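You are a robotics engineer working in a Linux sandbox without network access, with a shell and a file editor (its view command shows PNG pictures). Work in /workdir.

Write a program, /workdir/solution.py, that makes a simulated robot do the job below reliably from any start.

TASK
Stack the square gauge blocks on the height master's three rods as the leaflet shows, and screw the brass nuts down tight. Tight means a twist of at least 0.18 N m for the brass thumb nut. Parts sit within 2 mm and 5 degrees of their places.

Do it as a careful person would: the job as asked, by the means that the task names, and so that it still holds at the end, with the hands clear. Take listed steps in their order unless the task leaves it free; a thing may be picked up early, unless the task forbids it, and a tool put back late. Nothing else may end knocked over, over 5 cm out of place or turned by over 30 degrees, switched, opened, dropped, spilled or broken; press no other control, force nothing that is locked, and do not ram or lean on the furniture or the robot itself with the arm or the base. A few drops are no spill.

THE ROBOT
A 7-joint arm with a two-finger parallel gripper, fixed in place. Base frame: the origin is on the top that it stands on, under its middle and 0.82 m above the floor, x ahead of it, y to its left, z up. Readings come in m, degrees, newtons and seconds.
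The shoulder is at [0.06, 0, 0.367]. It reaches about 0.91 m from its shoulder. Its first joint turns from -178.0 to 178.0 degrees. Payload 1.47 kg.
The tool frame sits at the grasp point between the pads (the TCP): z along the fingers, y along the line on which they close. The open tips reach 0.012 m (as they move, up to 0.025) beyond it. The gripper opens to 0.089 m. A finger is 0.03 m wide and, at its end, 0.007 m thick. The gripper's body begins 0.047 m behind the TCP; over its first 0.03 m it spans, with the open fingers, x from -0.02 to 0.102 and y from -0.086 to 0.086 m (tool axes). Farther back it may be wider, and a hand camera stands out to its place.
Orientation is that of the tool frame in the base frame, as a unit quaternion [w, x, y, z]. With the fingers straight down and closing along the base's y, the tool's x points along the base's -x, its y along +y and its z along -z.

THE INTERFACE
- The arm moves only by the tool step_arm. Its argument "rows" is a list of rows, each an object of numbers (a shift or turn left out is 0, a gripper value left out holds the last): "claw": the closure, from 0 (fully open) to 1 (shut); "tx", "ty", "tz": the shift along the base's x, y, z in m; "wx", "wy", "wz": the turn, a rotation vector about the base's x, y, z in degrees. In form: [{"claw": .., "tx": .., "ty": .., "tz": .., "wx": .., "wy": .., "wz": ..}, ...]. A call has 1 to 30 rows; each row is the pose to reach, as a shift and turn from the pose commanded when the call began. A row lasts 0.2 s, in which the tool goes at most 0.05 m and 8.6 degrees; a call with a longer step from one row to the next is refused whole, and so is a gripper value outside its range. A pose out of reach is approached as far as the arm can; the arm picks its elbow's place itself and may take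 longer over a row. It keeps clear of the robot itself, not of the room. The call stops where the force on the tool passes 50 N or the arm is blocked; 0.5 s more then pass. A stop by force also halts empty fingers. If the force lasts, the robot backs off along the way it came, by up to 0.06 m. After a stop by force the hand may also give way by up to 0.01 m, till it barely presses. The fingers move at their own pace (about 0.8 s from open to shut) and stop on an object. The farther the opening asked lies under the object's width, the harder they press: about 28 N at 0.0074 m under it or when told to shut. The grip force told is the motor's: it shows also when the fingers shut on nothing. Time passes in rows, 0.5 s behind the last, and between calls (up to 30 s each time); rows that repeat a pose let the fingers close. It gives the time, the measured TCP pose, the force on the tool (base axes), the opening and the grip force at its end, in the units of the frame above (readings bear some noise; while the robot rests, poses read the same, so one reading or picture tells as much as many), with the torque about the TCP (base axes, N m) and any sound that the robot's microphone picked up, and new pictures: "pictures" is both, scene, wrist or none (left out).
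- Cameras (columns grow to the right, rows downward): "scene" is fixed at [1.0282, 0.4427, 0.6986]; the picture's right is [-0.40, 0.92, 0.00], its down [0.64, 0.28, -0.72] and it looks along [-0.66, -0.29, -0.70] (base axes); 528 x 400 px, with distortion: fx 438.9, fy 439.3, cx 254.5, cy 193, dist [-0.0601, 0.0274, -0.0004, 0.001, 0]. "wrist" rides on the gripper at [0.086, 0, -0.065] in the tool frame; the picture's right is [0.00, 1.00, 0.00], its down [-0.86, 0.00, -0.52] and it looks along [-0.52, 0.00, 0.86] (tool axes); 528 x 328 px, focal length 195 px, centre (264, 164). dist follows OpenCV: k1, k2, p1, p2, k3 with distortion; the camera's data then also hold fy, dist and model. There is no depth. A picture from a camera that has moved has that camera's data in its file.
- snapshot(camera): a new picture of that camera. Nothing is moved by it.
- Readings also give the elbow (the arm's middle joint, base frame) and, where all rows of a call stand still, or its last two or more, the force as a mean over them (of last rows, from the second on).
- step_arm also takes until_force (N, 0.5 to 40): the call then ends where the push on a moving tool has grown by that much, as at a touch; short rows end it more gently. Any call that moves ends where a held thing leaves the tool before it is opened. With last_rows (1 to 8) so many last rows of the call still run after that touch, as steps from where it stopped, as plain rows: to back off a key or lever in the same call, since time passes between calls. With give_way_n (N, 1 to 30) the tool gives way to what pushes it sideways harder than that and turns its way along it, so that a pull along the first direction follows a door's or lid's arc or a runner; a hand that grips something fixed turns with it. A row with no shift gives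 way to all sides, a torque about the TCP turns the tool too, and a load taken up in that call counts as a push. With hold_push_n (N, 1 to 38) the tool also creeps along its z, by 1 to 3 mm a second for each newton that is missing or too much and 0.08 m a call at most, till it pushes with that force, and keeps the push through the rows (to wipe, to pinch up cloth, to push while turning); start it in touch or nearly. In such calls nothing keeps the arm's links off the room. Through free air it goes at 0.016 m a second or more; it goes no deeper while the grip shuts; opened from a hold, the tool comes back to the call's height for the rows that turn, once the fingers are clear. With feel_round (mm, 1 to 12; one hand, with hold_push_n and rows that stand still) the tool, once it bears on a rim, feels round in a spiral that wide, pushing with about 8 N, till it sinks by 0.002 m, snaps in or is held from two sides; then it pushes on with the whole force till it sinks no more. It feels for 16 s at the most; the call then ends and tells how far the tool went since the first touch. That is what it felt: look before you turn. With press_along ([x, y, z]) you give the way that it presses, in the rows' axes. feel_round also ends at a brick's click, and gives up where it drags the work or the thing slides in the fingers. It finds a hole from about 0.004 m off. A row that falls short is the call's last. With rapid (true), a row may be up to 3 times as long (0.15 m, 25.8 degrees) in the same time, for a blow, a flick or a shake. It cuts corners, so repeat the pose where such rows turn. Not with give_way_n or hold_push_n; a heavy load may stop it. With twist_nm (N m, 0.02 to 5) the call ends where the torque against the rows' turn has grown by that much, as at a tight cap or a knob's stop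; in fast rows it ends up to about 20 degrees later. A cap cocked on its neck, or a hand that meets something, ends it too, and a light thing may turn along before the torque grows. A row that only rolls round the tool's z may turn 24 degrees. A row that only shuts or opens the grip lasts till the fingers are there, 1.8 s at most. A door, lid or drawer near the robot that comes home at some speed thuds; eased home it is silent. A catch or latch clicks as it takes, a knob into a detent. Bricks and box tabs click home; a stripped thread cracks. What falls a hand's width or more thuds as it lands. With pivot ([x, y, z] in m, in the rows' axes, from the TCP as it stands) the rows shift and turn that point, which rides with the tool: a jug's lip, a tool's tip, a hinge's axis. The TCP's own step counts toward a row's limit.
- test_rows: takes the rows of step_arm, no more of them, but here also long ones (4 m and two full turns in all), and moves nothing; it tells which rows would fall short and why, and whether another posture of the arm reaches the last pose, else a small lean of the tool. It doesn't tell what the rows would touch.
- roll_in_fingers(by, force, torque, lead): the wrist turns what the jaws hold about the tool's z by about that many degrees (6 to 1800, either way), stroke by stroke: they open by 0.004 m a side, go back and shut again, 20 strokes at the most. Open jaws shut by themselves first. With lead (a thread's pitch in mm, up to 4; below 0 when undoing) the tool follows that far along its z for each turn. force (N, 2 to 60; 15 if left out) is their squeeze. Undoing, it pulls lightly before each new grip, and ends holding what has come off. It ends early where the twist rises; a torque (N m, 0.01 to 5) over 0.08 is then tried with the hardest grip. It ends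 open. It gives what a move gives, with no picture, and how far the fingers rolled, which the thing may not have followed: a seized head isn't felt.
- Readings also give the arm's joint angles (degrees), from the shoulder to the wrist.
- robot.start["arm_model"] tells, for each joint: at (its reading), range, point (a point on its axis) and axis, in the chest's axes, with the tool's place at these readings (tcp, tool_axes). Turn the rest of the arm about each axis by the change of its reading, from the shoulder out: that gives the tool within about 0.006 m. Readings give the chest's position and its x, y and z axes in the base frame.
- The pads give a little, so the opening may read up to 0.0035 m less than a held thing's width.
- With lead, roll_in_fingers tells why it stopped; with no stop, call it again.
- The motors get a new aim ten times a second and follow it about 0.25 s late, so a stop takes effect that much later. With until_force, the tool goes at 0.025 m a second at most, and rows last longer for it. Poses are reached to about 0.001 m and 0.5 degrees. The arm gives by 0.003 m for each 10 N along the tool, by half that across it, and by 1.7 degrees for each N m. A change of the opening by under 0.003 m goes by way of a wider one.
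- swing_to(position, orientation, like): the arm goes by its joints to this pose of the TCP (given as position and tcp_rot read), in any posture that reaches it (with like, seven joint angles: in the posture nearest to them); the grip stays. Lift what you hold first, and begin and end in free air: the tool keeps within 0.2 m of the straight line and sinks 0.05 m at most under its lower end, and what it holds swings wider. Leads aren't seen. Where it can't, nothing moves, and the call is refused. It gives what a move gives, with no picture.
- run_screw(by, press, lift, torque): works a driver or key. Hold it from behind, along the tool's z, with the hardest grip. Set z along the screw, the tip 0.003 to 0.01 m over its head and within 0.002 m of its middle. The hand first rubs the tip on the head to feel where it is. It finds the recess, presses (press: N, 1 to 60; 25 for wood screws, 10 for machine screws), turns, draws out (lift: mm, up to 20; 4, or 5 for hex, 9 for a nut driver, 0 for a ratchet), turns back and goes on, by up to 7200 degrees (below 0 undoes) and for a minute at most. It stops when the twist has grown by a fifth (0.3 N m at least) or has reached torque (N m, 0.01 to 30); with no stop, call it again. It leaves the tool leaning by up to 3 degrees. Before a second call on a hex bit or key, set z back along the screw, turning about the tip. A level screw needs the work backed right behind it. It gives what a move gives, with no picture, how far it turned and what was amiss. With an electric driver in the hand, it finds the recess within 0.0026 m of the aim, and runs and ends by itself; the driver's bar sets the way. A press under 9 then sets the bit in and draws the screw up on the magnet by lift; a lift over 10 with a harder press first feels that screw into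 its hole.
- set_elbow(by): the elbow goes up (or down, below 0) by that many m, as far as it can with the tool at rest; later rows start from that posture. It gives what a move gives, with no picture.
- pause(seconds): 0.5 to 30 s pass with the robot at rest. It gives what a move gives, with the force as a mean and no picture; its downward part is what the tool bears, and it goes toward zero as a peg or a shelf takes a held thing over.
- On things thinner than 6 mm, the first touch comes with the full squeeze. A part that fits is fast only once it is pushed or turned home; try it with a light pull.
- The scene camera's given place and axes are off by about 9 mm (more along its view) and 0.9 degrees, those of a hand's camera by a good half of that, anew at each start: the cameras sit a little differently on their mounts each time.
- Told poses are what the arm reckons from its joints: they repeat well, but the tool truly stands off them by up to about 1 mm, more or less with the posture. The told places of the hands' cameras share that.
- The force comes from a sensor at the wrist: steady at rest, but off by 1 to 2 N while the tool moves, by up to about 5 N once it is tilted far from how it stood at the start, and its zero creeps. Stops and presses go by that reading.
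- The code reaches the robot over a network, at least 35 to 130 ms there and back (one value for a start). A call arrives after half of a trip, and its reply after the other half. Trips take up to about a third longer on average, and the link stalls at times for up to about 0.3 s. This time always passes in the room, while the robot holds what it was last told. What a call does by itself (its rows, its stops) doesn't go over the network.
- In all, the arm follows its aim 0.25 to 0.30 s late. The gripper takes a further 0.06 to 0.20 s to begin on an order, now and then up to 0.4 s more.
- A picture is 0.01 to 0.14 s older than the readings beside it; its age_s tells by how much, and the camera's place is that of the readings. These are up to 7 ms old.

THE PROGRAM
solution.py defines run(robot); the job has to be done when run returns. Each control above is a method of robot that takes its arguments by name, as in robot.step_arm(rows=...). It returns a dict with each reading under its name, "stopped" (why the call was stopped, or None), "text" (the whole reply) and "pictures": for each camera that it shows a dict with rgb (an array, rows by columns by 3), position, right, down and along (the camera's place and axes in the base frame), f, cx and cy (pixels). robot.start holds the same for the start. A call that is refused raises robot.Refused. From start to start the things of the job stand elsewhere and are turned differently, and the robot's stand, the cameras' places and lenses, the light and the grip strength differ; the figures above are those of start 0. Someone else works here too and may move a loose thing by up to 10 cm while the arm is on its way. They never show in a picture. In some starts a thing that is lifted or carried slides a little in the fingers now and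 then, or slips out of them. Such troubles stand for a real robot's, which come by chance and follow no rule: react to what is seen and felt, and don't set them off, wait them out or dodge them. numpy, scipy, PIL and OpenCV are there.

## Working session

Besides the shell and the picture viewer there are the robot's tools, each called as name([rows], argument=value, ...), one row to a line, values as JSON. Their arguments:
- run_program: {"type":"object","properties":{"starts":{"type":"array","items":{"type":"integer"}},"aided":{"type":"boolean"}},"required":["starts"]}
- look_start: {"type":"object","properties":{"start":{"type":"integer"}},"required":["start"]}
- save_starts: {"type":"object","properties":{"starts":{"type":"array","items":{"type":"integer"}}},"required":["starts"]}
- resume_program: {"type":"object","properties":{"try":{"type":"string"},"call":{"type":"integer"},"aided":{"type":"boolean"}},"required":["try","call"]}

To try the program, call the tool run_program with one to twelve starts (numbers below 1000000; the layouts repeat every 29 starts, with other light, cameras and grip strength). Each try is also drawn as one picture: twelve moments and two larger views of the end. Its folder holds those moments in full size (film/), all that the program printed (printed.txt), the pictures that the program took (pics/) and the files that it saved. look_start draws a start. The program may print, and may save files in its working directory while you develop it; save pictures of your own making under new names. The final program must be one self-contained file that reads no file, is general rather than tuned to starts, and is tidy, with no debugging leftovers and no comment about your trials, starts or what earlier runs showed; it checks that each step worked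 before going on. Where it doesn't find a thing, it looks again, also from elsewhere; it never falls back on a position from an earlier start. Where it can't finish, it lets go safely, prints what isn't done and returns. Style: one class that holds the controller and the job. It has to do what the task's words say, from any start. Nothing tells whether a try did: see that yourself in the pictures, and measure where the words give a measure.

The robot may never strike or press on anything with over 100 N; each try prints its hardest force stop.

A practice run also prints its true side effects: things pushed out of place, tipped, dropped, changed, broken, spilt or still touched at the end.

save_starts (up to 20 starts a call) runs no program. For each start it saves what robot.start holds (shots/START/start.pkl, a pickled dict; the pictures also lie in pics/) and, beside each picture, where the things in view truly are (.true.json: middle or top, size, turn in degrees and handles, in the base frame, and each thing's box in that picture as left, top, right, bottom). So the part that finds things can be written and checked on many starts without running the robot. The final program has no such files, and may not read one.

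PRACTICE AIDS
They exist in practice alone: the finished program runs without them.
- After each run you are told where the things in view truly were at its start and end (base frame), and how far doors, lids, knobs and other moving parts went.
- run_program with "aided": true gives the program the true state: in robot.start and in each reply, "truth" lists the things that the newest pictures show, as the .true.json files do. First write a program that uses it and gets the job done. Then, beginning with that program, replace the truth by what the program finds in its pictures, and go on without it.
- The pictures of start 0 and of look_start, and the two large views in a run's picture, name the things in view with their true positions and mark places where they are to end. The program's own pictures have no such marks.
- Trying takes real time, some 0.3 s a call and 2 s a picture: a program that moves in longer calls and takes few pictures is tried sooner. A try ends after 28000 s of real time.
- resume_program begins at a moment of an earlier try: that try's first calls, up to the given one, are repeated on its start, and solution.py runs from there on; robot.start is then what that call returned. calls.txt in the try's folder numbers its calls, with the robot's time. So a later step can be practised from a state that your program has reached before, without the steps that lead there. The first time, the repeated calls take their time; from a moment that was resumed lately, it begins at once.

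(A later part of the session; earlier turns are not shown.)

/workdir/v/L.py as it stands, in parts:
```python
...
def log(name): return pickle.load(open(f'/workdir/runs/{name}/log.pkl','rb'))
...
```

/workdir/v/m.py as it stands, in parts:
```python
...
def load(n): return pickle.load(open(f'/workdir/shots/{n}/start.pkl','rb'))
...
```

```bash
cd /workdir/v; for n in 64 57 62; do python - <<E
from L import *
D=log('030_start$n')
print($n,[ (e['text'],round(e['t'])) for e in D['log'] if e['call']=='say' and any(k in e['text'] for k in ('feel_rise','make_room','search','put_down','False','raised','toppled'))])
for part in (9,10,11):
    E=[e for e in D['log'] if e['call']=='step_arm' and e['part']==part and 'run_down' in e['stack'] and 'twist_nm' in e['kw']]
    print('  ',part,'F%.0f'%E[0]['reply']['finger_force'],' '.join(f"{e['reply']['moment'][2]:.2f}{'S' if e['reply']['stopped'] else ''}" for e in E))
E
done; cat t31.py; python t31.py 030_start62 | tail -40
```

```text
64 [('pick_up -> False', 103), ('find_toppled -> False', 128), ('search -> None', 128), ('feel_rise -> -9.19134408624029e-05', 454), ('feel_rise -> 8.086559137599966e-06', 575), ('feel_rise -> -9.191344086241678e-05', 698)]
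   9 F22 0.03 0.03 0.02 -0.01 0.04 0.02 0.02 0.02 -0.06S
   10 F22 0.03 0.02 0.03 0.03 -0.02 0.03 0.01 0.01 -0.08S
   11 F22 0.03 0.03 0.03 0.03 0.04 0.02 0.02 0.02 -0.08S
57 [('feel_rise -> 0.0002900596245025127', 415), ('pick_up -> False', 432), ('search -> None', 442), ('feel_rise -> 9.005962450252085e-05', 570), ('feel_rise -> -9.940375497495893e-06', 700)]
   9 F28 0.03 -0.01 0.02 0.01 0.02 0.02 0.03 0.03 -0.05S
   10 F28 0.04 0.03 0.03 0.00 -0.02 -0.03 0.00 0.03 -0.07S
   11 F28 0.01 0.00S -0.01 0.00 0.02 0.03 0.03 0.00 -0.06S
62 [('feel_rise -> -7.989679225745179e-05', 418), ('feel_rise -> -0.0001798967922574269', 536), ('feel_rise -> 2.0103207742551074e-05', 651)]
   9 F26 -0.01 -0.01 0.02 0.00 0.00 0.02 -0.03 0.02 -0.12S
   10 F26 0.02 0.02 0.03 0.03 0.02 0.02 -0.03 0.02 -0.09S
   11 F25 0.01 0.02 -0.02 0.02 -0.02 -0.03 0.02 -0.03 -0.05S
from t8 import *
import glob
for name in sys.argv[1:]:
    D=log(name); L=[e for e in D['log'] if e['call']!='say']; j,r=job(D)
    for part in (9,10,11):
        at=(D['base']@frame((RODS[part-9][0],0,0)))[:2,3]; out=[]; prev=None; tot=0; n=0; ff=None
        E=[(k,e) for k,e in enumerate(L) if e['part']==part and 'twist_nm' in e.get('kw',{})]
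        rd=[x for x in E if 'run_down' in x[1]['stack']][-2:]; tg=[x for x in E if 'tighten' in x[1]['stack']]
        for k,e in rd+tg:
            rp=e['reply']; T=[t for t in rp.get('truth',[]) if 'nut' in t['name'] and norm(t['centre'][:2]-at)<.01]
            y=T[0]['yaw'] if T else np.nan
            if prev is not None: tot+=wrap(prev-y) if 'tighten' in e['stack'] else 0
            prev=y; ff=rp['finger_force']
            out.append(f"{'S' if rp['stopped'] else ''}{tot:.0f}/{rp['moment'][2]:.2f}")
        print(name,part,ff,len(tg),' '.join(out[1:8]),'..',' '.join(out[8:-6:8]),'..',' '.join(out[-6:]))
030_start62 9 26.7 32 S0/-0.12 15/0.17 16/0.14 18/0.18 20/0.14 22/0.14 23/0.18 .. 25/0.19 32/0.24 37/0.19 .. 39/0.15 39/0.17 S39/-0.15 40/0.21 40/0.17 40/0.17
030_start62 10 26.0 32 S0/-0.09 24/0.22 26/0.11 28/0.08 29/0.14 31/0.16 32/0.23 .. 34/0.18 41/0.18 46/0.23 .. 48/0.19 48/0.23 S48/-0.16 49/0.23 49/0.18 50/0.19
030_start62 11 25.9 32 S0/-0.05 27/0.21 29/0.18 31/0.14 33/-0.01 35/0.22 36/0.21 .. 38/0.19 46/0.15 51/0.22 .. 53/0.24 54/0.23 S53/-0.17 54/0.18 54/0.24 55/0.19
```

View /workdir/runs/028_start50/film.png

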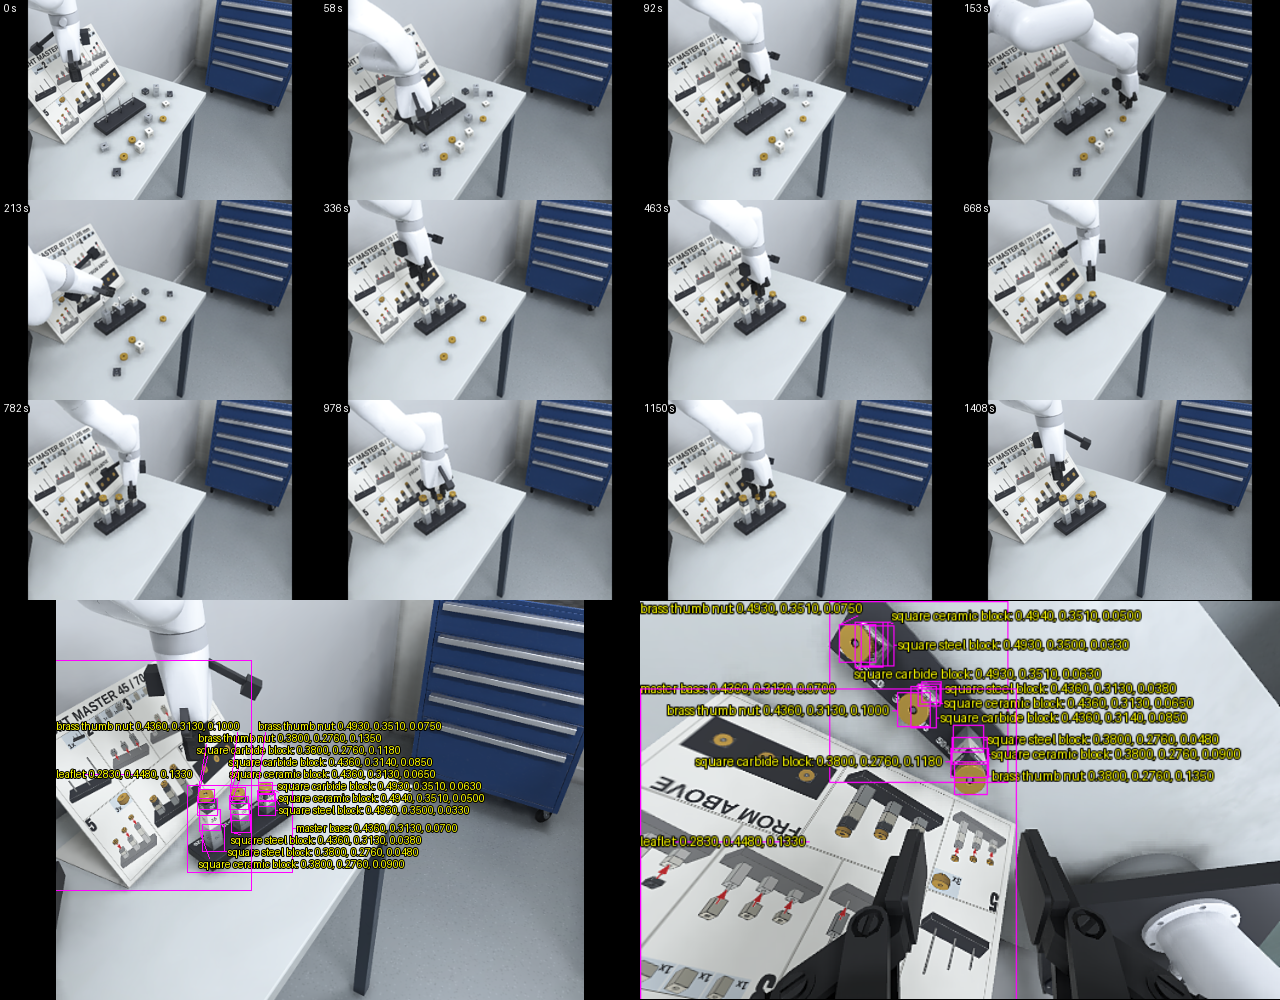

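```bash
cd /workdir/runs/028_start50; ls film; python - <<'E'
import cv2,glob,numpy as np
fs=sorted(glob.glob('film/*.png')); I=[cv2.imread(f,0).astype(np.float32) for f in fs]; print(I[0].shape)
E
ls pics | grep -c png; ls ../ | grep -E "start21$"
```

```text
00_0s.png
01_58s.png
02_92s.png
03_153s.png
04_213s.png
05_336s.png
06_463s.png
07_668s.png
08_782s.png
09_978s.png
10_1150s.png
11_1408s.png
(400, 640)
72
```

```bash
cd /workdir/runs/028_start50; python - <<'E'
import cv2,glob,numpy as np
fs=sorted(glob.glob('film/*.png')); I=[cv2.imread(f,0) for f in fs]
m=np.zeros_like(I[0]); cv2.fillConvexPoly(m,np.array([(5,130),(120,50),(190,160),(70,270),(5,210)]),255)
p=cv2.goodFeaturesToTrack(I[-1],200,.02,4,mask=m)
for f,im in zip(fs,I):
    q,s,e=cv2.calcOpticalFlowPyrLK(I[-1],im,p,None,winSize=(11,11),maxLevel=1)
    g=(s[:,0]==1)&(e[:,0]<12); print(f,g.sum(),np.median((q-p)[g,0],0).round(2))
E
sed -n 1,200p calls.txt | awk '{printf "%s:%s%s ",$1,$2,substr($4,1,2)}'; echo; python - <<'E'
import json,glob
for f in sorted(glob.glob('/workdir/runs/028_start50/pics/*_wrist.json'))[:48]:
    j=json.load(open(f)); print(f[-14:-11],j['position'],j['along'],j['down'])
E
```

```text
film/00_0s.png 51 [0.98 0.4 ]
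film/01_58s.png 5 [-0.01 -0.28]
film/02_92s.png 67 [1.02 0.36]
film/03_153s.png 7 [1.   0.24]
film/04_213s.png 1 [-6.1   7.16]
film/05_336s.png 83 [0.01 0.04]
film/06_463s.png 72 [ 0.01 -0.  ]
film/07_668s.png 26 [ 0.04 -0.02]
film/08_782s.png 50 [ 0.04 -0.  ]
film/09_978s.png 68 [0.01 0.01]
film/10_1150s.png 72 [0.01 0.02]
film/11_1408s.png 154 [0. 0.]
1:1.2st 2:6.8sw 3:6.8sn 4:9.8sw 5:9.9sn 6:12.9sw 7:13.0sn 8:15.8sw 9:15.9sn 10:18.6sw 11:18.7sn 12:22.0sw 13:22.1sn 14:26.5sw 15:26.6sn 16:28.8sw 17:28.9sn 18:30.4sw 19:30.4sn 20:32.5sw 21:32.6sn 22:34.8sw 23:34.9sn 24:36.6sw 25:36.6sn 26:42.5st 27:45.6sw 28:45.6sn 29:51.0st 30:57.6sw 31:57.6sn 32:58.4st 33:61.8st 34:63.0st 35:63.0sn 36:64.4st 37:66.0st 38:69.1sw 39:70.0st 40:70.1sn 41:71.1st 42:72.8st 43:75.7st 44:77.0st 45:78.2st 46:79.8sw 47:79.8sn 48:80.8st 49:84.2st 50:85.4st 51:85.4sn 52:86.8st 53:88.0sw 54:89.0st 55:89.0sn 56:89.9st 57:91.4st 58:92.4st 59:93.3st 60:94.9st 61:95.8st 62:96.6st 63:98.1st 64:98.9st 65:99.7st 66:101.3st 67:102.1st 68:102.9st 69:104.4st 70:105.3st 71:106.0st 72:107.5st 73:108.4st 74:109.2st 75:111.0st 76:114.8st 77:116.3st 78:117.6st 79:126.4sw 80:126.5sn 81:127.2st 82:130.6st 83:131.8st 84:131.9sn 85:133.4st 86:135.3sw 87:135.3sn 88:136.2st 89:138.0st 90:143.2st 91:144.2st 92:145.8st 93:148.9sw 94:148.9sn 95:149.7st 96:153.1st 97:154.3st 98:154.3sn 99:156.2st 100:158.0st 101:159.0sw 102:159.1sn 103:161.7sw 104:161.8sn 105:164.5sw 106:164.6sn 107:167.7st 108:170.0sw 109:170.0sn 110:170.8st 111:174.2st 112:175.4st 113:175.4sn 114:176.9st 115:178.3sw 116:178.3sn 117:179.2st 118:180.8st 119:181.6st 120:182.4st 121:184.3st 122:185.2st 123:185.9st 124:187.7st 125:189.8st 126:190.8st 127:191.8st 128:193.0sw 129:193.0sn 130:194.0st 131:197.4st 132:198.6st 133:198.6sn 134:200.0st 135:201.2sw 136:203.1st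 137:204.2sw 138:204.3sn 139:206.0sw 140:206.1sn 141:207.7st 142:210.2sw 143:211.2st 144:211.2sn 145:212.8st 146:215.3sw 147:216.4st 148:216.4sn 149:217.8st 150:220.1sw 151:221.7st 152:221.7sn 153:224.9sw 154:224.9sn 155:227.4sw 156:227.5sn 157:228.5st 158:231.4sw 159:231.4sn 160:234.8st 161:236.3st 162:238.0sw 163:239.1st 164:239.3sn 165:240.1st 166:243.5st 167:244.7st 168:244.7sn 169:246.2st 170:247.7sw 171:248.8st 172:248.9sn 173:249.8st 174:251.5st 175:252.3st 176:255.0st 177:256.2st 178:257.3st 179:259.1sw 180:259.1sn 181:259.9st 182:263.3st 183:264.5st 184:264.6sn 185:266.0st 186:267.2sw 187:268.0st 188:268.1sn 189:269.0st 190:270.8st 191:274.0st 192:275.0st 193:276.3st 194:278.6sw 195:278.6sn 196:279.4st 197:282.9st 198:284.1st 199:284.1sn 200:285.5st 
000 [0.2299, 0.2746, 0.3264] [0.5206, -0.0001, -0.8538] [0.8538, 0.001, 0.5206]
004 [0.4306, 0.2239, 0.4377] [-0.0651, 0.0862, -0.9941] [-0.598, 0.7941, 0.1081]
006 [0.44, 0.2866, 0.4377] [-0.0862, -0.0669, -0.994] [-0.7948, -0.597, 0.109]
009 [0.3768, 0.2959, 0.4383] [0.0666, -0.086, -0.994] [0.5953, -0.7962, 0.1088]
011 [0.2728, 0.3973, 0.4397] [0.0045, 0.0002, -1.0] [0.6413, -0.7673, 0.0028]
014 [0.4339, 0.4452, 0.4401] [0.0006, -0.0045, -1.0] [-0.3422, -0.9396, 0.004]
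016 [0.3207, 0.2196, 0.4235] [-0.2642, 0.0927, -0.96] [-0.9018, 0.3292, 0.2801]
019 [0.4128, 0.2319, 0.2559] [0.09, 0.3467, -0.9337] [0.2433, 0.9014, 0.3582]
021 [0.5348, 0.22, 0.2544] [-0.3677, 0.3645, -0.8556] [-0.6096, 0.6002, 0.5177]
023 [0.5218, 0.3349, 0.2784] [-0.321, -0.0622, -0.945] [-0.9296, -0.1704, 0.327]
026 [0.4836, 0.4506, 0.2542] [-0.1777, -0.4864, -0.8555] [-0.2878, -0.8056, 0.5178]
028 [0.3843, 0.3909, 0.278] [0.1891, -0.2683, -0.9446] [0.5446, -0.7718, 0.3283]
030 [0.3261, 0.3084, 0.248] [0.4352, 0.0399, -0.8995] [0.8955, 0.0846, 0.437]
034 [0.2972, 0.047, 0.2006] [0.4309, 0.0818, -0.8987] [0.8813, 0.1765, 0.4386]
039 [0.3691, 0.1199, 0.1835] [-0.0675, 0.3209, -0.9447] [-0.1837, 0.9267, 0.3279]
044 [0.371, 0.1056, 0.1138] [-0.0629, 0.3297, -0.942] [-0.176, 0.9254, 0.3356]
050 [0.5491, 0.3883, 0.2252] [-0.2725, -0.1845, -0.9443] [-0.7845, -0.5258, 0.3291]
058 [0.6043, 0.3181, 0.1742] [-0.4126, -0.3168, -0.854] [-0.6794, -0.5176, 0.5202]
063 [0.6015, 0.3192, 0.1049] [-0.4001, -0.3227, -0.8578] [-0.6701, -0.5355, 0.514]
068 [0.5089, 0.3631, 0.2397] [-0.4311, -0.2895, -0.8547] [-0.7081, -0.4785, 0.5192]
099 [0.6181, 0.4148, 0.2139] [-0.1202, 0.0244, -0.9925] [-0.9751, 0.1843, 0.1226]
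103 [0.6466, 0.4113, 0.1496] [-0.1319, 0.0159, -0.9911] [-0.9767, 0.1687, 0.1327]
107 [0.4027, 0.2422, 0.3207] [-0.0689, 0.1008, -0.9925] [-0.5541, 0.8235, 0.1221]
115 [0.708, 0.3661, 0.1626] [-0.4881, -0.1716, -0.8558] [-0.8072, -0.2841, 0.5174]
120 [0.7062, 0.3638, 0.0926] [-0.4908, -0.1652, -0.8555] [-0.8108, -0.2727, 0.5178]
124 [0.7043, 0.3847, 0.2089] [-0.3774, -0.227, -0.8978] [-0.7695, -0.4627, 0.4403]
127 [0.566, 0.3014, 0.2187] [0.2777, 0.1664, -0.9462] [-0.8122, -0.4852, -0.3238]
129 [0.6718, 0.2579, 0.2088] [-0.2261, 0.3781, -0.8976] [-0.4604, 0.7707, 0.4406]
132 [0.696, 0.3647, 0.1634] [-0.4952, -0.1498, -0.8558] [-0.8217, -0.239, 0.5173]
137 [0.6951, 0.3659, 0.092] [-0.4942, -0.1586, -0.8548] [-0.8151, -0.2574, 0.5189]
140 [0.5647, 0.4004, 0.2025] [-0.4313, -0.291, -0.8541] [-0.7106, -0.4738, 0.5203]
155 [0.6011, 0.2217, 0.1626] [-0.4849, -0.1739, -0.8571] [-0.8069, -0.2889, 0.5151]
159 [0.6003, 0.221, 0.0924] [-0.491, -0.1774, -0.8529] [-0.8045, -0.2831, 0.522]
165 [0.5075, 0.3722, 0.2083] [-0.3416, -0.2811, -0.8968] [-0.6895, -0.5736, 0.4424]
167 [0.5274, 0.3043, 0.2088] [-0.4381, 0.0422, -0.898] [-0.894, 0.0849, 0.4402]
171 [0.3835, 0.2706, 0.2184] [0.2513, 0.2006, -0.9469] [-0.7268, -0.6069, -0.3216]
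176 [0.4443, 0.4065, 0.2076] [-0.0433, -0.4456, -0.8941] [-0.0807, -0.8905, 0.4477]
180 [0.4804, 0.2608, 0.2188] [-0.2101, 0.2482, -0.9456] [0.6047, -0.727, -0.3253]
183 [0.458, 0.202, 0.1844] [0.0014, 0.0003, -1.0] [0.4499, -0.8931, 0.0003]
185 [0.4799, 0.2689, 0.1675] [-0.1379, -0.4205, -0.8967] [-0.2779, -0.8527, 0.4425]
188 [0.5259, 0.1799, 0.1675] [-0.4222, 0.1349, -0.8964] [-0.8517, 0.2796, 0.4432]
194 [0.4583, 0.3467, 0.1889] [-0.2801, 0.1726, -0.9443] [-0.8066, 0.491, 0.329]
198 [0.4712, 0.3412, 0.1214] [-0.2824, 0.1653, -0.945] [-0.8011, 0.5012, 0.3271]
202 [0.4663, 0.2686, 0.2555] [-0.1769, 0.2748, -0.9451] [-0.5254, 0.7856, 0.3268]
211 [0.5252, 0.0626, 0.1619] [-0.3094, 0.4165, -0.8549] [-0.5033, 0.6911, 0.5188]
215 [0.5251, 0.0636, 0.0925] [-0.3102, 0.4165, -0.8546] [-0.5037, 0.6905, 0.5193]
220 [0.4288, 0.2049, 0.2632] [-0.2864, 0.429, -0.8567] [-0.4746, 0.7132, 0.5159]
227 [0.3759, 0.0057, 0.1795] [0.0598, 0.3243, -0.9441] [0.1686, 0.9289, 0.3298]
```

```bash
cd /workdir; awk 'length>120{print FILENAME": "FNR}' dev/sol.py; python -m pyflakes dev/sol.py 2>/dev/null; cp dev/sol.py solution.py; cp dev/sol.py dev/sol_v5.py; python -m py_compile solution.py && echo ok; diff dev/sol_v4.py dev/sol.py | grep -c '^[<>]'; sed -n '/def assemble/,/def withdraw/p' solution.py
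```

```text
ok
118
    def assemble(self, part):
        """Bring a part onto its rod, by way of a free place on the table if no one grip serves both ends."""
        just_measured = False
        for _ in range(15):
            if part.pose is None:
                self.search(part)
            direct = standing(part) and self.plan_onto_rod(part)
            plan = direct or self.plan_onto_table(part)
            if plan is None:
                self.make_room(part)
            elif not self.pick_up(part, plan.pick):
                continue
            elif not direct:
                self.put_down(plan.place, plan.pick)
            elif self.put_on_rod(part, plan.place, just_measured):
                return
            elif self.held:
                self.put_down(plan.pick)
                self.refind_base()
                just_measured = True
        raise RuntimeError(f"the {self.name(part)} would not go on")

    def make_room(self, part):
        """Move the nearest of the neighbours that hem a part in to a free place."""
        others = {norm((other.pose - part.pose)[:2, 3]): other for other in self.parts
                  if other is not part and other.pose is not None and not other.on_rod}
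        for distance in sorted(others):
            if distance < 0.1 and (plan := self.plan_onto_table(others[distance])):
                if self.pick_up(others[distance], plan.pick):
                    self.put_down(plan.place, plan.pick)
                return
        raise RuntimeError(f"there is no way to take hold of the {self.name(part)}")

    def withdraw(self):
```

run_program(starts=[87,89,90,92,94,95,96,97,98,100,101,106])

```text
start 87: the program ran to its end; ended at 1466 s after 616 calls; force stops 0; side effects: none; picture: runs/031_start87/film.png
truly, at the start (base frame, m): master base middle [0.426, 0.156, 0.07], turned 51.0 degrees; square steel block middle [0.48, 0.334, 0.01], turned -139.0 degrees; square ceramic block middle [0.588, 0.199, 0.008], turned 179.0 degrees; square carbide block middle [0.291, 0.037, 0.005], turned -56.0 degrees; square steel block middle [0.384, 0.334, 0.015], turned 57.0 degrees; square ceramic block middle [0.255, 0.004, 0.013], turned -7.0 degrees; square carbide block middle [0.665, 0.373, 0.008], turned -65.0 degrees; square steel block middle [0.613, 0.469, 0.025], turned 178.0 degrees; square ceramic block middle [0.251, 0.083, 0.018], turned -23.0 degrees; square carbide block middle [0.533, 0.434, 0.01], turned -108.0 degrees; brass thumb nut middle [0.438, 0.377, 0.007], turned 29.0 degrees; brass thumb nut middle [0.547, 0.351, 0.007], turned -17.0 degrees; brass thumb nut middle [0.608, 0.282, 0.007], turned 102.0 degrees; leaflet middle [0.299, 0.467, 0.133], turned 39.0 degrees
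truly, at the end (base frame, m): master base middle [0.426, 0.155, 0.07], turned 51.0 degrees; square steel block middle [0.383, 0.103, 0.033], turned -129.0 degrees; square ceramic block middle [0.384, 0.103, 0.05], turned 140.0 degrees; square carbide block middle [0.384, 0.102, 0.063], turned -40.0 degrees; square steel block middle [0.426, 0.156, 0.038], turned -39.0 degrees; square ceramic block middle [0.426, 0.155, 0.065], turned -40.0 degrees; square carbide block middle [0.426, 0.156, 0.085], turned -130.0 degrees; square steel block middle [0.469, 0.208, 0.048], turned -129.0 degrees; square ceramic block middle [0.469, 0.208, 0.09], turned -39.0 degrees; square carbide block middle [0.469, 0.208, 0.118], turned -130.0 degrees; brass thumb nut middle [0.383, 0.103, 0.075], turned -23.0 degrees; brass thumb nut middle [0.426, 0.155, 0.1], turned -41.0 degrees; brass thumb nut middle [0.469, 0.208, 0.135], turned 77.0 degrees; leaflet middle [0.299, 0.467, 0.133], turned 39.0 degrees

start 89: the program ran to its end; ended at 1762 s after 771 calls; force stops 0; side effects: none; picture: runs/031_start89/film.png
truly, at the start (base frame, m): master base middle [0.42, -0.17, 0.07], turned 0.0 degrees; square steel block middle [0.32, -0.052, 0.01], turned 83.0 degrees; square ceramic block middle [0.445, -0.267, 0.008], turned 92.0 degrees; square carbide block middle [0.283, -0.223, 0.005], turned 172.0 degrees; square steel block middle [0.692, -0.149, 0.015], turned -152.0 degrees; square ceramic block middle [0.479, -0.094, 0.013], turned 96.0 degrees; square carbide block middle [0.527, -0.037, 0.008], turned 174.0 degrees; square steel block middle [0.675, -0.225, 0.025], turned -171.0 degrees; square ceramic block middle [0.285, -0.279,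 0.018], turned 26.0 degrees; square carbide block middle [0.598, -0.255, 0.01], turned -95.0 degrees; brass thumb nut middle [0.235, -0.145, 0.007], turned -83.0 degrees; brass thumb nut middle [0.372, -0.245, 0.007], turned 33.0 degrees; brass thumb nut middle [0.219, -0.059, 0.007], turned -161.0 degrees
truly, at the end (base frame, m): master base middle [0.42, -0.17, 0.07], turned 0.0 degrees; square steel block middle [0.352, -0.17, 0.033], turned 89.0 degrees; square ceramic block middle [0.353, -0.17, 0.05], turned -1.0 degrees; square carbide block middle [0.352, -0.17, 0.063], turned 179.0 degrees; square steel block middle [0.42, -0.17, 0.038], turned 180.0 degrees; square ceramic block middle [0.42, -0.17, 0.065], turned -1.0 degrees; square carbide block middle [0.42, -0.17, 0.085], turned -91.0 degrees; square steel block middle [0.488, -0.171, 0.048], turned 179.0 degrees; square ceramic block middle [0.488, -0.171, 0.09], turned 90.0 degrees; square carbide block middle [0.488, -0.171, 0.118], turned -91.0 degrees; brass thumb nut middle [0.352, -0.17, 0.075], turned -150.0 degrees; brass thumb nut middle [0.488, -0.17, 0.135], turned 21.0 degrees; brass thumb nut middle [0.42, -0.17, 0.1], turned 70.0 degrees; leaflet middle [0.453, 0.103, 0.133], turned -1.0 degrees

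start 90: the program ran to its end; ended at 1415 s after 613 calls; force stops 0; side effects: none; picture: runs/031_start90/film.png
truly, at the start (base frame, m): master base middle [0.439, 0.261, 0.07], turned 52.0 degrees; square steel block middle [0.335, 0.156, 0.01], turned 155.0 degrees; square ceramic block middle [0.503, 0.449, 0.008], turned 3.0 degrees; square carbide block middle [0.271, 0.177, 0.005], turned -13.0 degrees; square steel block middle [0.341, 0.39, 0.015], turned -101.0 degrees; square ceramic block middle [0.372, 0.083, 0.013], turned -37.0 degrees; square carbide block middle [0.616, 0.408, 0.008], turned 52.0 degrees; square steel block middle [0.568, 0.372, 0.025], turned -68.0 degrees; square ceramic block middle [0.376, 0.434, 0.018], turned 28.0 degrees; square carbide block middle [0.587, 0.49, 0.01], turned 34.0 degrees; brass thumb nut middle [0.225, 0.042, 0.007], turned -163.0 degrees; brass thumb nut middle [0.656, 0.481, 0.007], turned -22.0 degrees; brass thumb nut middle [0.582, 0.269, 0.007], turned -62.0 degrees; leaflet middle [0.178, 0.431, 0.133], turned 45.0 degrees
truly, at the end (base frame, m): master base middle [0.439, 0.261, 0.07], turned 52.0 degrees; square steel block middle [0.397, 0.207, 0.033], turned 142.0 degrees; square ceramic block middle [0.398, 0.207, 0.05], turned -38.0 degrees; square carbide block middle [0.397, 0.207, 0.063], turned -38.0 degrees; square steel block middle [0.439, 0.261, 0.038], turned -128.0 degrees; square ceramic block middle [0.439, 0.261, 0.065], turned -38.0 degrees; square carbide block middle [0.439, 0.261, 0.085], turned 51.0 degrees; square steel block middle [0.481, 0.315, 0.048], turned -38.0 degrees; square ceramic block middle [0.481, 0.314, 0.09], turned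 52.0 degrees; square carbide block middle [0.481, 0.315, 0.118], turned 52.0 degrees; brass thumb nut middle [0.481, 0.314, 0.135], turned -130.0 degrees; brass thumb nut middle [0.439, 0.261, 0.1], turned 15.0 degrees; brass thumb nut middle [0.397, 0.207, 0.075], turned -147.0 degrees; leaflet middle [0.178, 0.431, 0.133], turned 45.0 degrees

start 92: the program ran to its end; ended at 1439 s after 678 calls; force stops 0; side effects: none; picture: runs/031_start92/film.png
truly, at the start (base frame, m): master base middle [0.388, 0.183, 0.07], turned 52.0 degrees; square steel block middle [0.163, -0.009, 0.01], turned 116.0 degrees; square ceramic block middle [0.315, 0.256, 0.008], turned -110.0 degrees; square carbide block middle [0.5, 0.291, 0.005], turned -132.0 degrees; square steel block middle [0.528, 0.326, 0.015], turned 164.0 degrees; square ceramic block middle [0.274, 0.185, 0.013], turned 153.0 degrees; square carbide block middle [0.459, 0.378, 0.008], turned 120.0 degrees; square steel block middle [0.631, 0.311, 0.025], turned -53.0 degrees; square ceramic block middle [0.313, 0.024, 0.018], turned 131.0 degrees; square carbide block middle [0.417, 0.093, 0.01], turned 69.0 degrees; brass thumb nut middle [0.185, 0.124, 0.007], turned 49.0 degrees; brass thumb nut middle [0.6, 0.275, 0.007], turned 71.0 degrees; brass thumb nut middle [0.408, 0.324, 0.007], turned 88.0 degrees; leaflet middle [0.225, 0.421, 0.133], turned 42.0 degrees
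truly, at the end (base frame, m): master base middle [0.388, 0.183, 0.07], turned 52.0 degrees; square steel block middle [0.346, 0.13, 0.033], turned -127.0 degrees; square ceramic block middle [0.346, 0.13, 0.05], turned -128.0 degrees; square carbide block middle [0.346, 0.129, 0.063], turned -128.0 degrees; square steel block middle [0.388, 0.184, 0.038], turned 142.0 degrees; square ceramic block middle [0.387, 0.183, 0.065], turned 142.0 degrees; square carbide block middle [0.388, 0.184, 0.085], turned 142.0 degrees; square steel block middle [0.43, 0.237, 0.048], turned -38.0 degrees; square ceramic block middle [0.43, 0.237, 0.09], turned 142.0 degrees; square carbide block middle [0.429, 0.237, 0.118], turned 52.0 degrees; brass thumb nut middle [0.388, 0.183, 0.1], turned -92.0 degrees; brass thumb nut middle [0.43, 0.237, 0.135], turned 49.0 degrees; brass thumb nut middle [0.346, 0.13, 0.075], turned 40.0 degrees; leaflet middle [0.225, 0.421, 0.133], turned 42.0 degrees

start 94: the program ran to its end; ended at 1486 s after 647 calls; force stops 0; side effects: none; picture: runs/031_start94/film.png
truly, at the start (base frame, m): master base middle [0.227, -0.408, 0.07], turned -49.0 degrees; square steel block middle [-0.051, -0.242, 0.01], turned -118.0 degrees; square ceramic block middle [0.427, -0.407, 0.008], turned 72.0 degrees; square carbide block middle [0.002, -0.216, 0.005], turned -128.0 degrees; square steel block middle [0.387, -0.601, 0.015], turned -89.0 degrees; square ceramic block middle [0.175, -0.235, 0.013], turned -68.0 degrees; square carbide block middle [0.402, -0.457, 0.008], turned -134.0 degrees; square steel block middle [0.341, -0.305, 0.025], turned -98.0 degrees; square ceramic block middle [0.129, -0.427,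 0.018], turned 30.0 degrees; square carbide block middle [0.328, -0.569, 0.01], turned -154.0 degrees; brass thumb nut middle [0.267, -0.308, 0.007], turned -164.0 degrees; brass thumb nut middle [0.048, -0.258, 0.007], turned -125.0 degrees; brass thumb nut middle [0.107, -0.323, 0.007], turned -86.0 degrees
truly, at the end (base frame, m): master base middle [0.227, -0.408, 0.07], turned -50.0 degrees; square steel block middle [0.183, -0.356, 0.033], turned -50.0 degrees; square ceramic block middle [0.183, -0.355, 0.05], turned 40.0 degrees; square carbide block middle [0.183, -0.356, 0.063], turned -141.0 degrees; square steel block middle [0.227, -0.408, 0.038], turned -50.0 degrees; square ceramic block middle [0.227, -0.408, 0.065], turned -50.0 degrees; square carbide block middle [0.227, -0.408, 0.085], turned -140.0 degrees; square steel block middle [0.271, -0.46, 0.048], turned -140.0 degrees; square ceramic block middle [0.271, -0.46, 0.09], turned 40.0 degrees; square carbide block middle [0.271, -0.459, 0.118], turned -141.0 degrees; brass thumb nut middle [0.227, -0.408, 0.1], turned 126.0 degrees; brass thumb nut middle [0.183, -0.356, 0.075], turned -123.0 degrees; brass thumb nut middle [0.271, -0.459, 0.135], turned -127.0 degrees; leaflet middle [0.467, -0.209, 0.133], turned -44.0 degrees

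start 95: the program ran to its end; ended at 1374 s after 613 calls; force stops 0; side effects: none; picture: runs/031_start95/film.png
truly, at the start (base frame, m): master base middle [0.292, -0.45, 0.07], turned -41.0 degrees; square steel block middle [0.179, -0.515, 0.01], turned -47.0 degrees; square ceramic block middle [0.447, -0.449, 0.008], turned -22.0 degrees; square carbide block middle [0.167, -0.377, 0.005], turned -152.0 degrees; square steel block middle [0.252, -0.579, 0.015], turned 18.0 degrees; square ceramic block middle [0.31, -0.356, 0.013], turned 47.0 degrees; square carbide block middle [0.46, -0.599, 0.008], turned 116.0 degrees; square steel block middle [0.555, -0.458, 0.025], turned 122.0 degrees; square ceramic block middle [0.337, -0.671, 0.018], turned -53.0 degrees; square carbide block middle [0.376, -0.642, 0.01], turned -131.0 degrees; brass thumb nut middle [0.268, -0.25, 0.007], turned 48.0 degrees; brass thumb nut middle [0.086, -0.397, 0.007], turned -106.0 degrees; brass thumb nut middle [0.15, -0.195, 0.007], turned -65.0 degrees
truly, at the end (base frame, m): master base middle [0.292, -0.45, 0.07], turned -41.0 degrees; square steel block middle [0.241, -0.405, 0.033], turned -42.0 degrees; square ceramic block middle [0.241, -0.405, 0.05], turned -42.0 degrees; square carbide block middle [0.241, -0.405, 0.063], turned -132.0 degrees; square steel block middle [0.292, -0.45, 0.038], turned 48.0 degrees; square ceramic block middle [0.292, -0.45, 0.065], turned 48.0 degrees; square carbide block middle [0.292, -0.45, 0.085], turned 138.0 degrees; square steel block middle [0.343, -0.495, 0.048], turned 138.0 degrees; square ceramic block middle [0.343, -0.496, 0.09], turned -42.0 degrees; square carbide block middle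 [0.343, -0.495, 0.118], turned -132.0 degrees; brass thumb nut middle [0.292, -0.45, 0.1], turned -8.0 degrees; brass thumb nut middle [0.343, -0.495, 0.135], turned -163.0 degrees; brass thumb nut middle [0.241, -0.405, 0.075], turned -58.0 degrees; leaflet middle [0.431, -0.181, 0.133], turned -53.0 degrees

start 96: the program ran to its end; ended at 1419 s after 650 calls; force stops 0; side effects: none; picture: runs/031_start96/film.png
truly, at the start (base frame, m): master base middle [0.205, 0.325, 0.07], turned 97.0 degrees; square steel block middle [0.3, 0.399, 0.01], turned 143.0 degrees; square ceramic block middle [0.259, 0.48, 0.008], turned 122.0 degrees; square carbide block middle [0.102, 0.342, 0.005], turned 166.0 degrees; square steel block middle [0.181, 0.495, 0.015], turned -105.0 degrees; square ceramic block middle [0.217, 0.155, 0.013], turned 71.0 degrees; square carbide block middle [0.105, 0.62, 0.008], turned -99.0 degrees; square steel block middle [0.162, 0.583, 0.025], turned 41.0 degrees; square ceramic block middle [0.12, 0.28, 0.018], turned 95.0 degrees; square carbide block middle [0.31, 0.5, 0.01], turned -138.0 degrees; brass thumb nut middle [0.166, 0.185, 0.007], turned -98.0 degrees; brass thumb nut middle [0.231, 0.538, 0.007], turned 171.0 degrees; brass thumb nut middle [0.124, 0.47, 0.007], turned 13.0 degrees; leaflet middle [-0.031, 0.451, 0.133], turned 89.0 degrees
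truly, at the end (base frame, m): master base middle [0.205, 0.325, 0.07], turned 96.0 degrees; square steel block middle [0.213, 0.258, 0.033], turned -174.0 degrees; square ceramic block middle [0.212, 0.258, 0.05], turned 96.0 degrees; square carbide block middle [0.212, 0.258, 0.063], turned 96.0 degrees; square steel block middle [0.204, 0.325, 0.038], turned -174.0 degrees; square ceramic block middle [0.204, 0.325, 0.065], turned 96.0 degrees; square carbide block middle [0.205, 0.326, 0.085], turned 6.0 degrees; square steel block middle [0.197, 0.393, 0.048], turned 96.0 degrees; square ceramic block middle [0.197, 0.393, 0.09], turned -174.0 degrees; square carbide block middle [0.197, 0.393, 0.118], turned -174.0 degrees; brass thumb nut middle [0.197, 0.393, 0.135], turned -133.0 degrees; brass thumb nut middle [0.205, 0.325, 0.1], turned 107.0 degrees; brass thumb nut middle [0.212, 0.258, 0.075], turned -50.0 degrees; leaflet middle [-0.031, 0.451, 0.133], turned 89.0 degrees

start 97: the program ran to its end; ended at 1470 s after 658 calls; force stops 0; side effects: none; picture: runs/031_start97/film.png
truly, at the start (base frame, m): master base middle [0.222, 0.385, 0.07], turned 92.0 degrees; square steel block middle [0.148, 0.396, 0.01], turned 7.0 degrees; square ceramic block middle [0.143, 0.304, 0.008], turned 157.0 degrees; square carbide block middle [0.124, 0.473, 0.005], turned 135.0 degrees; square steel block middle [0.168, 0.609, 0.015], turned -75.0 degrees; square ceramic block middle [0.056, 0.312, 0.013], turned 47.0 degrees; square carbide block middle [0.202, 0.557, 0.008], turned -123.0 degrees; square steel block middle [0.267, 0.622, 0.025], turned -52.0 degrees; square ceramic block middle [0.326, 0.35, 0.018], turned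 -136.0 degrees; square carbide block middle [0.103, 0.548, 0.01], turned -148.0 degrees; brass thumb nut middle [0.327, 0.28, 0.007], turned 7.0 degrees; brass thumb nut middle [0.298, 0.57, 0.007], turned 86.0 degrees; brass thumb nut middle [0.318, 0.4, 0.007], turned 75.0 degrees; leaflet middle [-0.1, 0.454, 0.133], turned 88.0 degrees
truly, at the end (base frame, m): master base middle [0.222, 0.385, 0.07], turned 92.0 degrees; square steel block middle [0.224, 0.317, 0.033], turned -89.0 degrees; square ceramic block middle [0.223, 0.317, 0.05], turned 2.0 degrees; square carbide block middle [0.223, 0.318, 0.063], turned 92.0 degrees; square steel block middle [0.222, 0.385, 0.038], turned -88.0 degrees; square ceramic block middle [0.222, 0.385, 0.065], turned 2.0 degrees; square carbide block middle [0.221, 0.385, 0.085], turned -88.0 degrees; square steel block middle [0.219, 0.453, 0.048], turned 2.0 degrees; square ceramic block middle [0.219, 0.453, 0.09], turned -88.0 degrees; square carbide block middle [0.219, 0.453, 0.118], turned -178.0 degrees; brass thumb nut middle [0.22, 0.453, 0.135], turned -7.0 degrees; brass thumb nut middle [0.224, 0.317, 0.075], turned -13.0 degrees; brass thumb nut middle [0.222, 0.385, 0.1], turned 34.0 degrees; leaflet middle [-0.1, 0.454, 0.133], turned 88.0 degrees

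start 98: the program ran to its end; ended at 2549 s after 957 calls; force stops 0; side effects: none; picture: runs/031_start98/film.png
truly, at the start (base frame, m): master base middle [0.22, -0.49, 0.07], turned -41.0 degrees; square steel block middle [0.151, -0.533, 0.01], turned 1.0 degrees; square ceramic block middle [0.353, -0.556, 0.008], turned -121.0 degrees; square carbide block middle [0.043, -0.215, 0.005], turned 98.0 degrees; square steel block middle [0.512, -0.554, 0.015], turned -83.0 degrees; square ceramic block middle [0.027, -0.384, 0.013], turned 55.0 degrees; square carbide block middle [0.442, -0.473, 0.008], turned -73.0 degrees; square steel block middle [0.284, -0.687, 0.025], turned 150.0 degrees; square ceramic block middle [0.127, -0.23, 0.018], turned -76.0 degrees; square carbide block middle [0.309, -0.465, 0.01], turned -176.0 degrees; brass thumb nut middle [0.164, -0.263, 0.007], turned 148.0 degrees; brass thumb nut middle [0.284, -0.343, 0.007], turned -97.0 degrees; brass thumb nut middle [0.263, -0.406, 0.007], turned -63.0 degrees; leaflet middle [0.387, -0.189, 0.133], turned -49.0 degrees
truly, at the end (base frame, m): master base middle [0.22, -0.49, 0.07], turned -42.0 degrees; square steel block middle [0.169, -0.445, 0.033], turned 48.0 degrees; square ceramic block middle [0.169, -0.445, 0.05], turned -133.0 degrees; square carbide block middle [0.169, -0.445, 0.063], turned -132.0 degrees; square steel block middle [0.22, -0.49, 0.038], turned -42.0 degrees; square ceramic block middle [0.22, -0.49, 0.065], turned 48.0 degrees; square carbide block middle [0.22, -0.489, 0.085], turned -132.0 degrees; square steel block middle [0.271, -0.535, 0.048], turned -132.0 degrees; square ceramic block middle [0.271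, -0.534, 0.09], turned -42.0 degrees; square carbide block middle [0.271, -0.534, 0.118], turned 138.0 degrees; brass thumb nut middle [0.271, -0.535, 0.135], turned 118.0 degrees; brass thumb nut middle [0.22, -0.49, 0.1], turned -155.0 degrees; brass thumb nut middle [0.169, -0.444, 0.075], turned -120.0 degrees; leaflet middle [0.387, -0.189, 0.133], turned -49.0 degrees

start 100: the program ran to its end; ended at 1556 s after 715 calls; force stops 0; side effects: none; picture: runs/031_start100/film.png
truly, at the start (base frame, m): master base middle [0.127, 0.348, 0.07], turned -100.0 degrees; square steel block middle [0.227, 0.208, 0.01], turned 67.0 degrees; square ceramic block middle [0.333, 0.312, 0.008], turned 90.0 degrees; square carbide block middle [0.281, 0.228, 0.005], turned 94.0 degrees; square steel block middle [0.3, 0.606, 0.015], turned 70.0 degrees; square ceramic block middle [0.306, 0.183, 0.013], turned -20.0 degrees; square carbide block middle [0.193, 0.601, 0.008], turned -7.0 degrees; square steel block middle [0.256, 0.389, 0.025], turned 61.0 degrees; square ceramic block middle [0.215, 0.541, 0.018], turned -51.0 degrees; square carbide block middle [0.306, 0.41, 0.01], turned 3.0 degrees; brass thumb nut middle [0.327, 0.555, 0.007], turned -107.0 degrees; brass thumb nut middle [0.225, 0.27, 0.007], turned 64.0 degrees; brass thumb nut middle [0.296, 0.481, 0.007], turned -147.0 degrees
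truly, at the end (base frame, m): master base middle [0.128, 0.348, 0.07], turned -100.0 degrees; square steel block middle [0.14, 0.415, 0.033], turned 80.0 degrees; square ceramic block middle [0.14, 0.415, 0.05], turned 80.0 degrees; square carbide block middle [0.139, 0.414, 0.063], turned 170.0 degrees; square steel block middle [0.128, 0.347, 0.038], turned 80.0 degrees; square ceramic block middle [0.128, 0.348, 0.065], turned -10.0 degrees; square carbide block middle [0.128, 0.348, 0.085], turned -10.0 degrees; square steel block middle [0.116, 0.281, 0.048], turned 170.0 degrees; square ceramic block middle [0.116, 0.28, 0.09], turned -10.0 degrees; square carbide block middle [0.116, 0.281, 0.118], turned -10.0 degrees; brass thumb nut middle [0.116, 0.281, 0.135], turned 173.0 degrees; brass thumb nut middle [0.128, 0.348, 0.1], turned 45.0 degrees; brass thumb nut middle [0.139, 0.415, 0.075], turned 163.0 degrees; leaflet middle [-0.078, 0.494, 0.133], turned 79.0 degrees

start 101: the program ran to its end; ended at 1473 s after 671 calls; force stops 0; side effects: none; picture: runs/031_start101/film.png
truly, at the start (base frame, m): master base middle [0.39, 0.342, 0.07], turned 50.0 degrees; square steel block middle [0.154, 0.099, 0.01], turned -7.0 degrees; square ceramic block middle [0.47, 0.504, 0.008], turned 120.0 degrees; square carbide block middle [0.323, 0.145, 0.005], turned -61.0 degrees; square steel block middle [0.413, 0.544, 0.015], turned -120.0 degrees; square ceramic block middle [0.29, 0.396, 0.013], turned -121.0 degrees; square carbide block middle [0.396, 0.612, 0.008], turned 49.0 degrees; square steel block middle [0.397, 0.464, 0.025], turned 123.0 degrees; square ceramic block middle [0.206, 0.172, 0.018], turned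 90.0 degrees; square carbide block middle [0.559, 0.464, 0.01], turned 23.0 degrees; brass thumb nut middle [0.584, 0.395, 0.007], turned 112.0 degrees; brass thumb nut middle [0.518, 0.426, 0.007], turned -11.0 degrees; brass thumb nut middle [0.252, 0.274, 0.007], turned -46.0 degrees
truly, at the end (base frame, m): master base middle [0.389, 0.342, 0.07], turned 50.0 degrees; square steel block middle [0.346, 0.289, 0.033], turned -131.0 degrees; square ceramic block middle [0.345, 0.29, 0.05], turned 140.0 degrees; square carbide block middle [0.346, 0.29, 0.063], turned -41.0 degrees; square steel block middle [0.389, 0.341, 0.038], turned -130.0 degrees; square ceramic block middle [0.39, 0.342, 0.065], turned -130.0 degrees; square carbide block middle [0.389, 0.342, 0.085], turned -41.0 degrees; square steel block middle [0.433, 0.394, 0.048], turned 140.0 degrees; square ceramic block middle [0.433, 0.394, 0.09], turned 50.0 degrees; square carbide block middle [0.434, 0.394, 0.118], turned 50.0 degrees; brass thumb nut middle [0.433, 0.393, 0.135], turned 57.0 degrees; brass thumb nut middle [0.389, 0.342, 0.1], turned -66.0 degrees; brass thumb nut middle [0.345, 0.29, 0.075], turned -99.0 degrees; leaflet middle [0.107, 0.473, 0.133], turned 42.0 degrees

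start 106: the program ran to its end; ended at 203 s after 108 calls; force stops 0; side effects: none; picture: runs/031_start106/film.png
truly, at the start (base frame, m): master base middle [0.229, 0.465, 0.07], turned 92.0 degrees; square steel block middle [0.339, 0.381, 0.01], turned 151.0 degrees; square ceramic block middle [0.131, 0.626, 0.008], turned 160.0 degrees; square carbide block middle [0.117, 0.55, 0.005], turned -58.0 degrees; square steel block middle [0.088, 0.433, 0.015], turned -68.0 degrees; square ceramic block middle [0.278, 0.197, 0.013], turned -102.0 degrees; square carbide block middle [0.178, 0.606, 0.008], turned -83.0 degrees; square steel block middle [0.315, 0.469, 0.025], turned 106.0 degrees; square ceramic block middle [0.109, 0.374, 0.018], turned -95.0 degrees; square carbide block middle [0.157, 0.431, 0.01], turned 85.0 degrees; brass thumb nut middle [0.239, 0.145, 0.007], turned 133.0 degrees; brass thumb nut middle [0.069, 0.306, 0.007], turned -110.0 degrees; brass thumb nut middle [0.144, 0.673, 0.007], turned 156.0 degrees
truly, at the end (base frame, m): master base middle [0.229, 0.465, 0.07], turned 92.0 degrees; square steel block middle [0.231, 0.398, 0.033], turned -177.0 degrees; square ceramic block middle [0.231, 0.397, 0.051], turned -177.0 degrees; square carbide block middle [0.117, 0.55, 0.005], turned -58.0 degrees; square steel block middle [0.228, 0.465, 0.038], turned -87.0 degrees; square ceramic block middle [0.278, 0.197, 0.013], turned -102.0 degrees; square carbide block middle [0.178, 0.606, 0.008], turned -83.0 degrees; square steel block middle [0.225, 0.533, 0.048], turned 93.0 degrees; square ceramic block middle [0.109, 0.374, 0.018], turned -95.0 degrees; square carbide block middle [0.157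, 0.431, 0.01], turned 85.0 degrees; brass thumb nut middle [0.239, 0.145, 0.007], turned 133.0 degrees; brass thumb nut middle [0.069, 0.306, 0.007], turned -110.0 degrees; brass thumb nut middle [0.144, 0.673, 0.007], turned 156.0 degrees; leaflet middle [-0.083, 0.51, 0.133], turned 91.0 degrees
Stopped: there is no way to take hold of the 25 mm ceramic block for rod 2
Not done: 25 mm ceramic block for rod 2, 35 mm ceramic block for rod 3, 10 mm carbide block for rod 1, 15 mm carbide block for rod 2, 20 mm carbide block for rod 3, brass nut for rod 1, brass nut for rod 2, brass nut for rod 3
```

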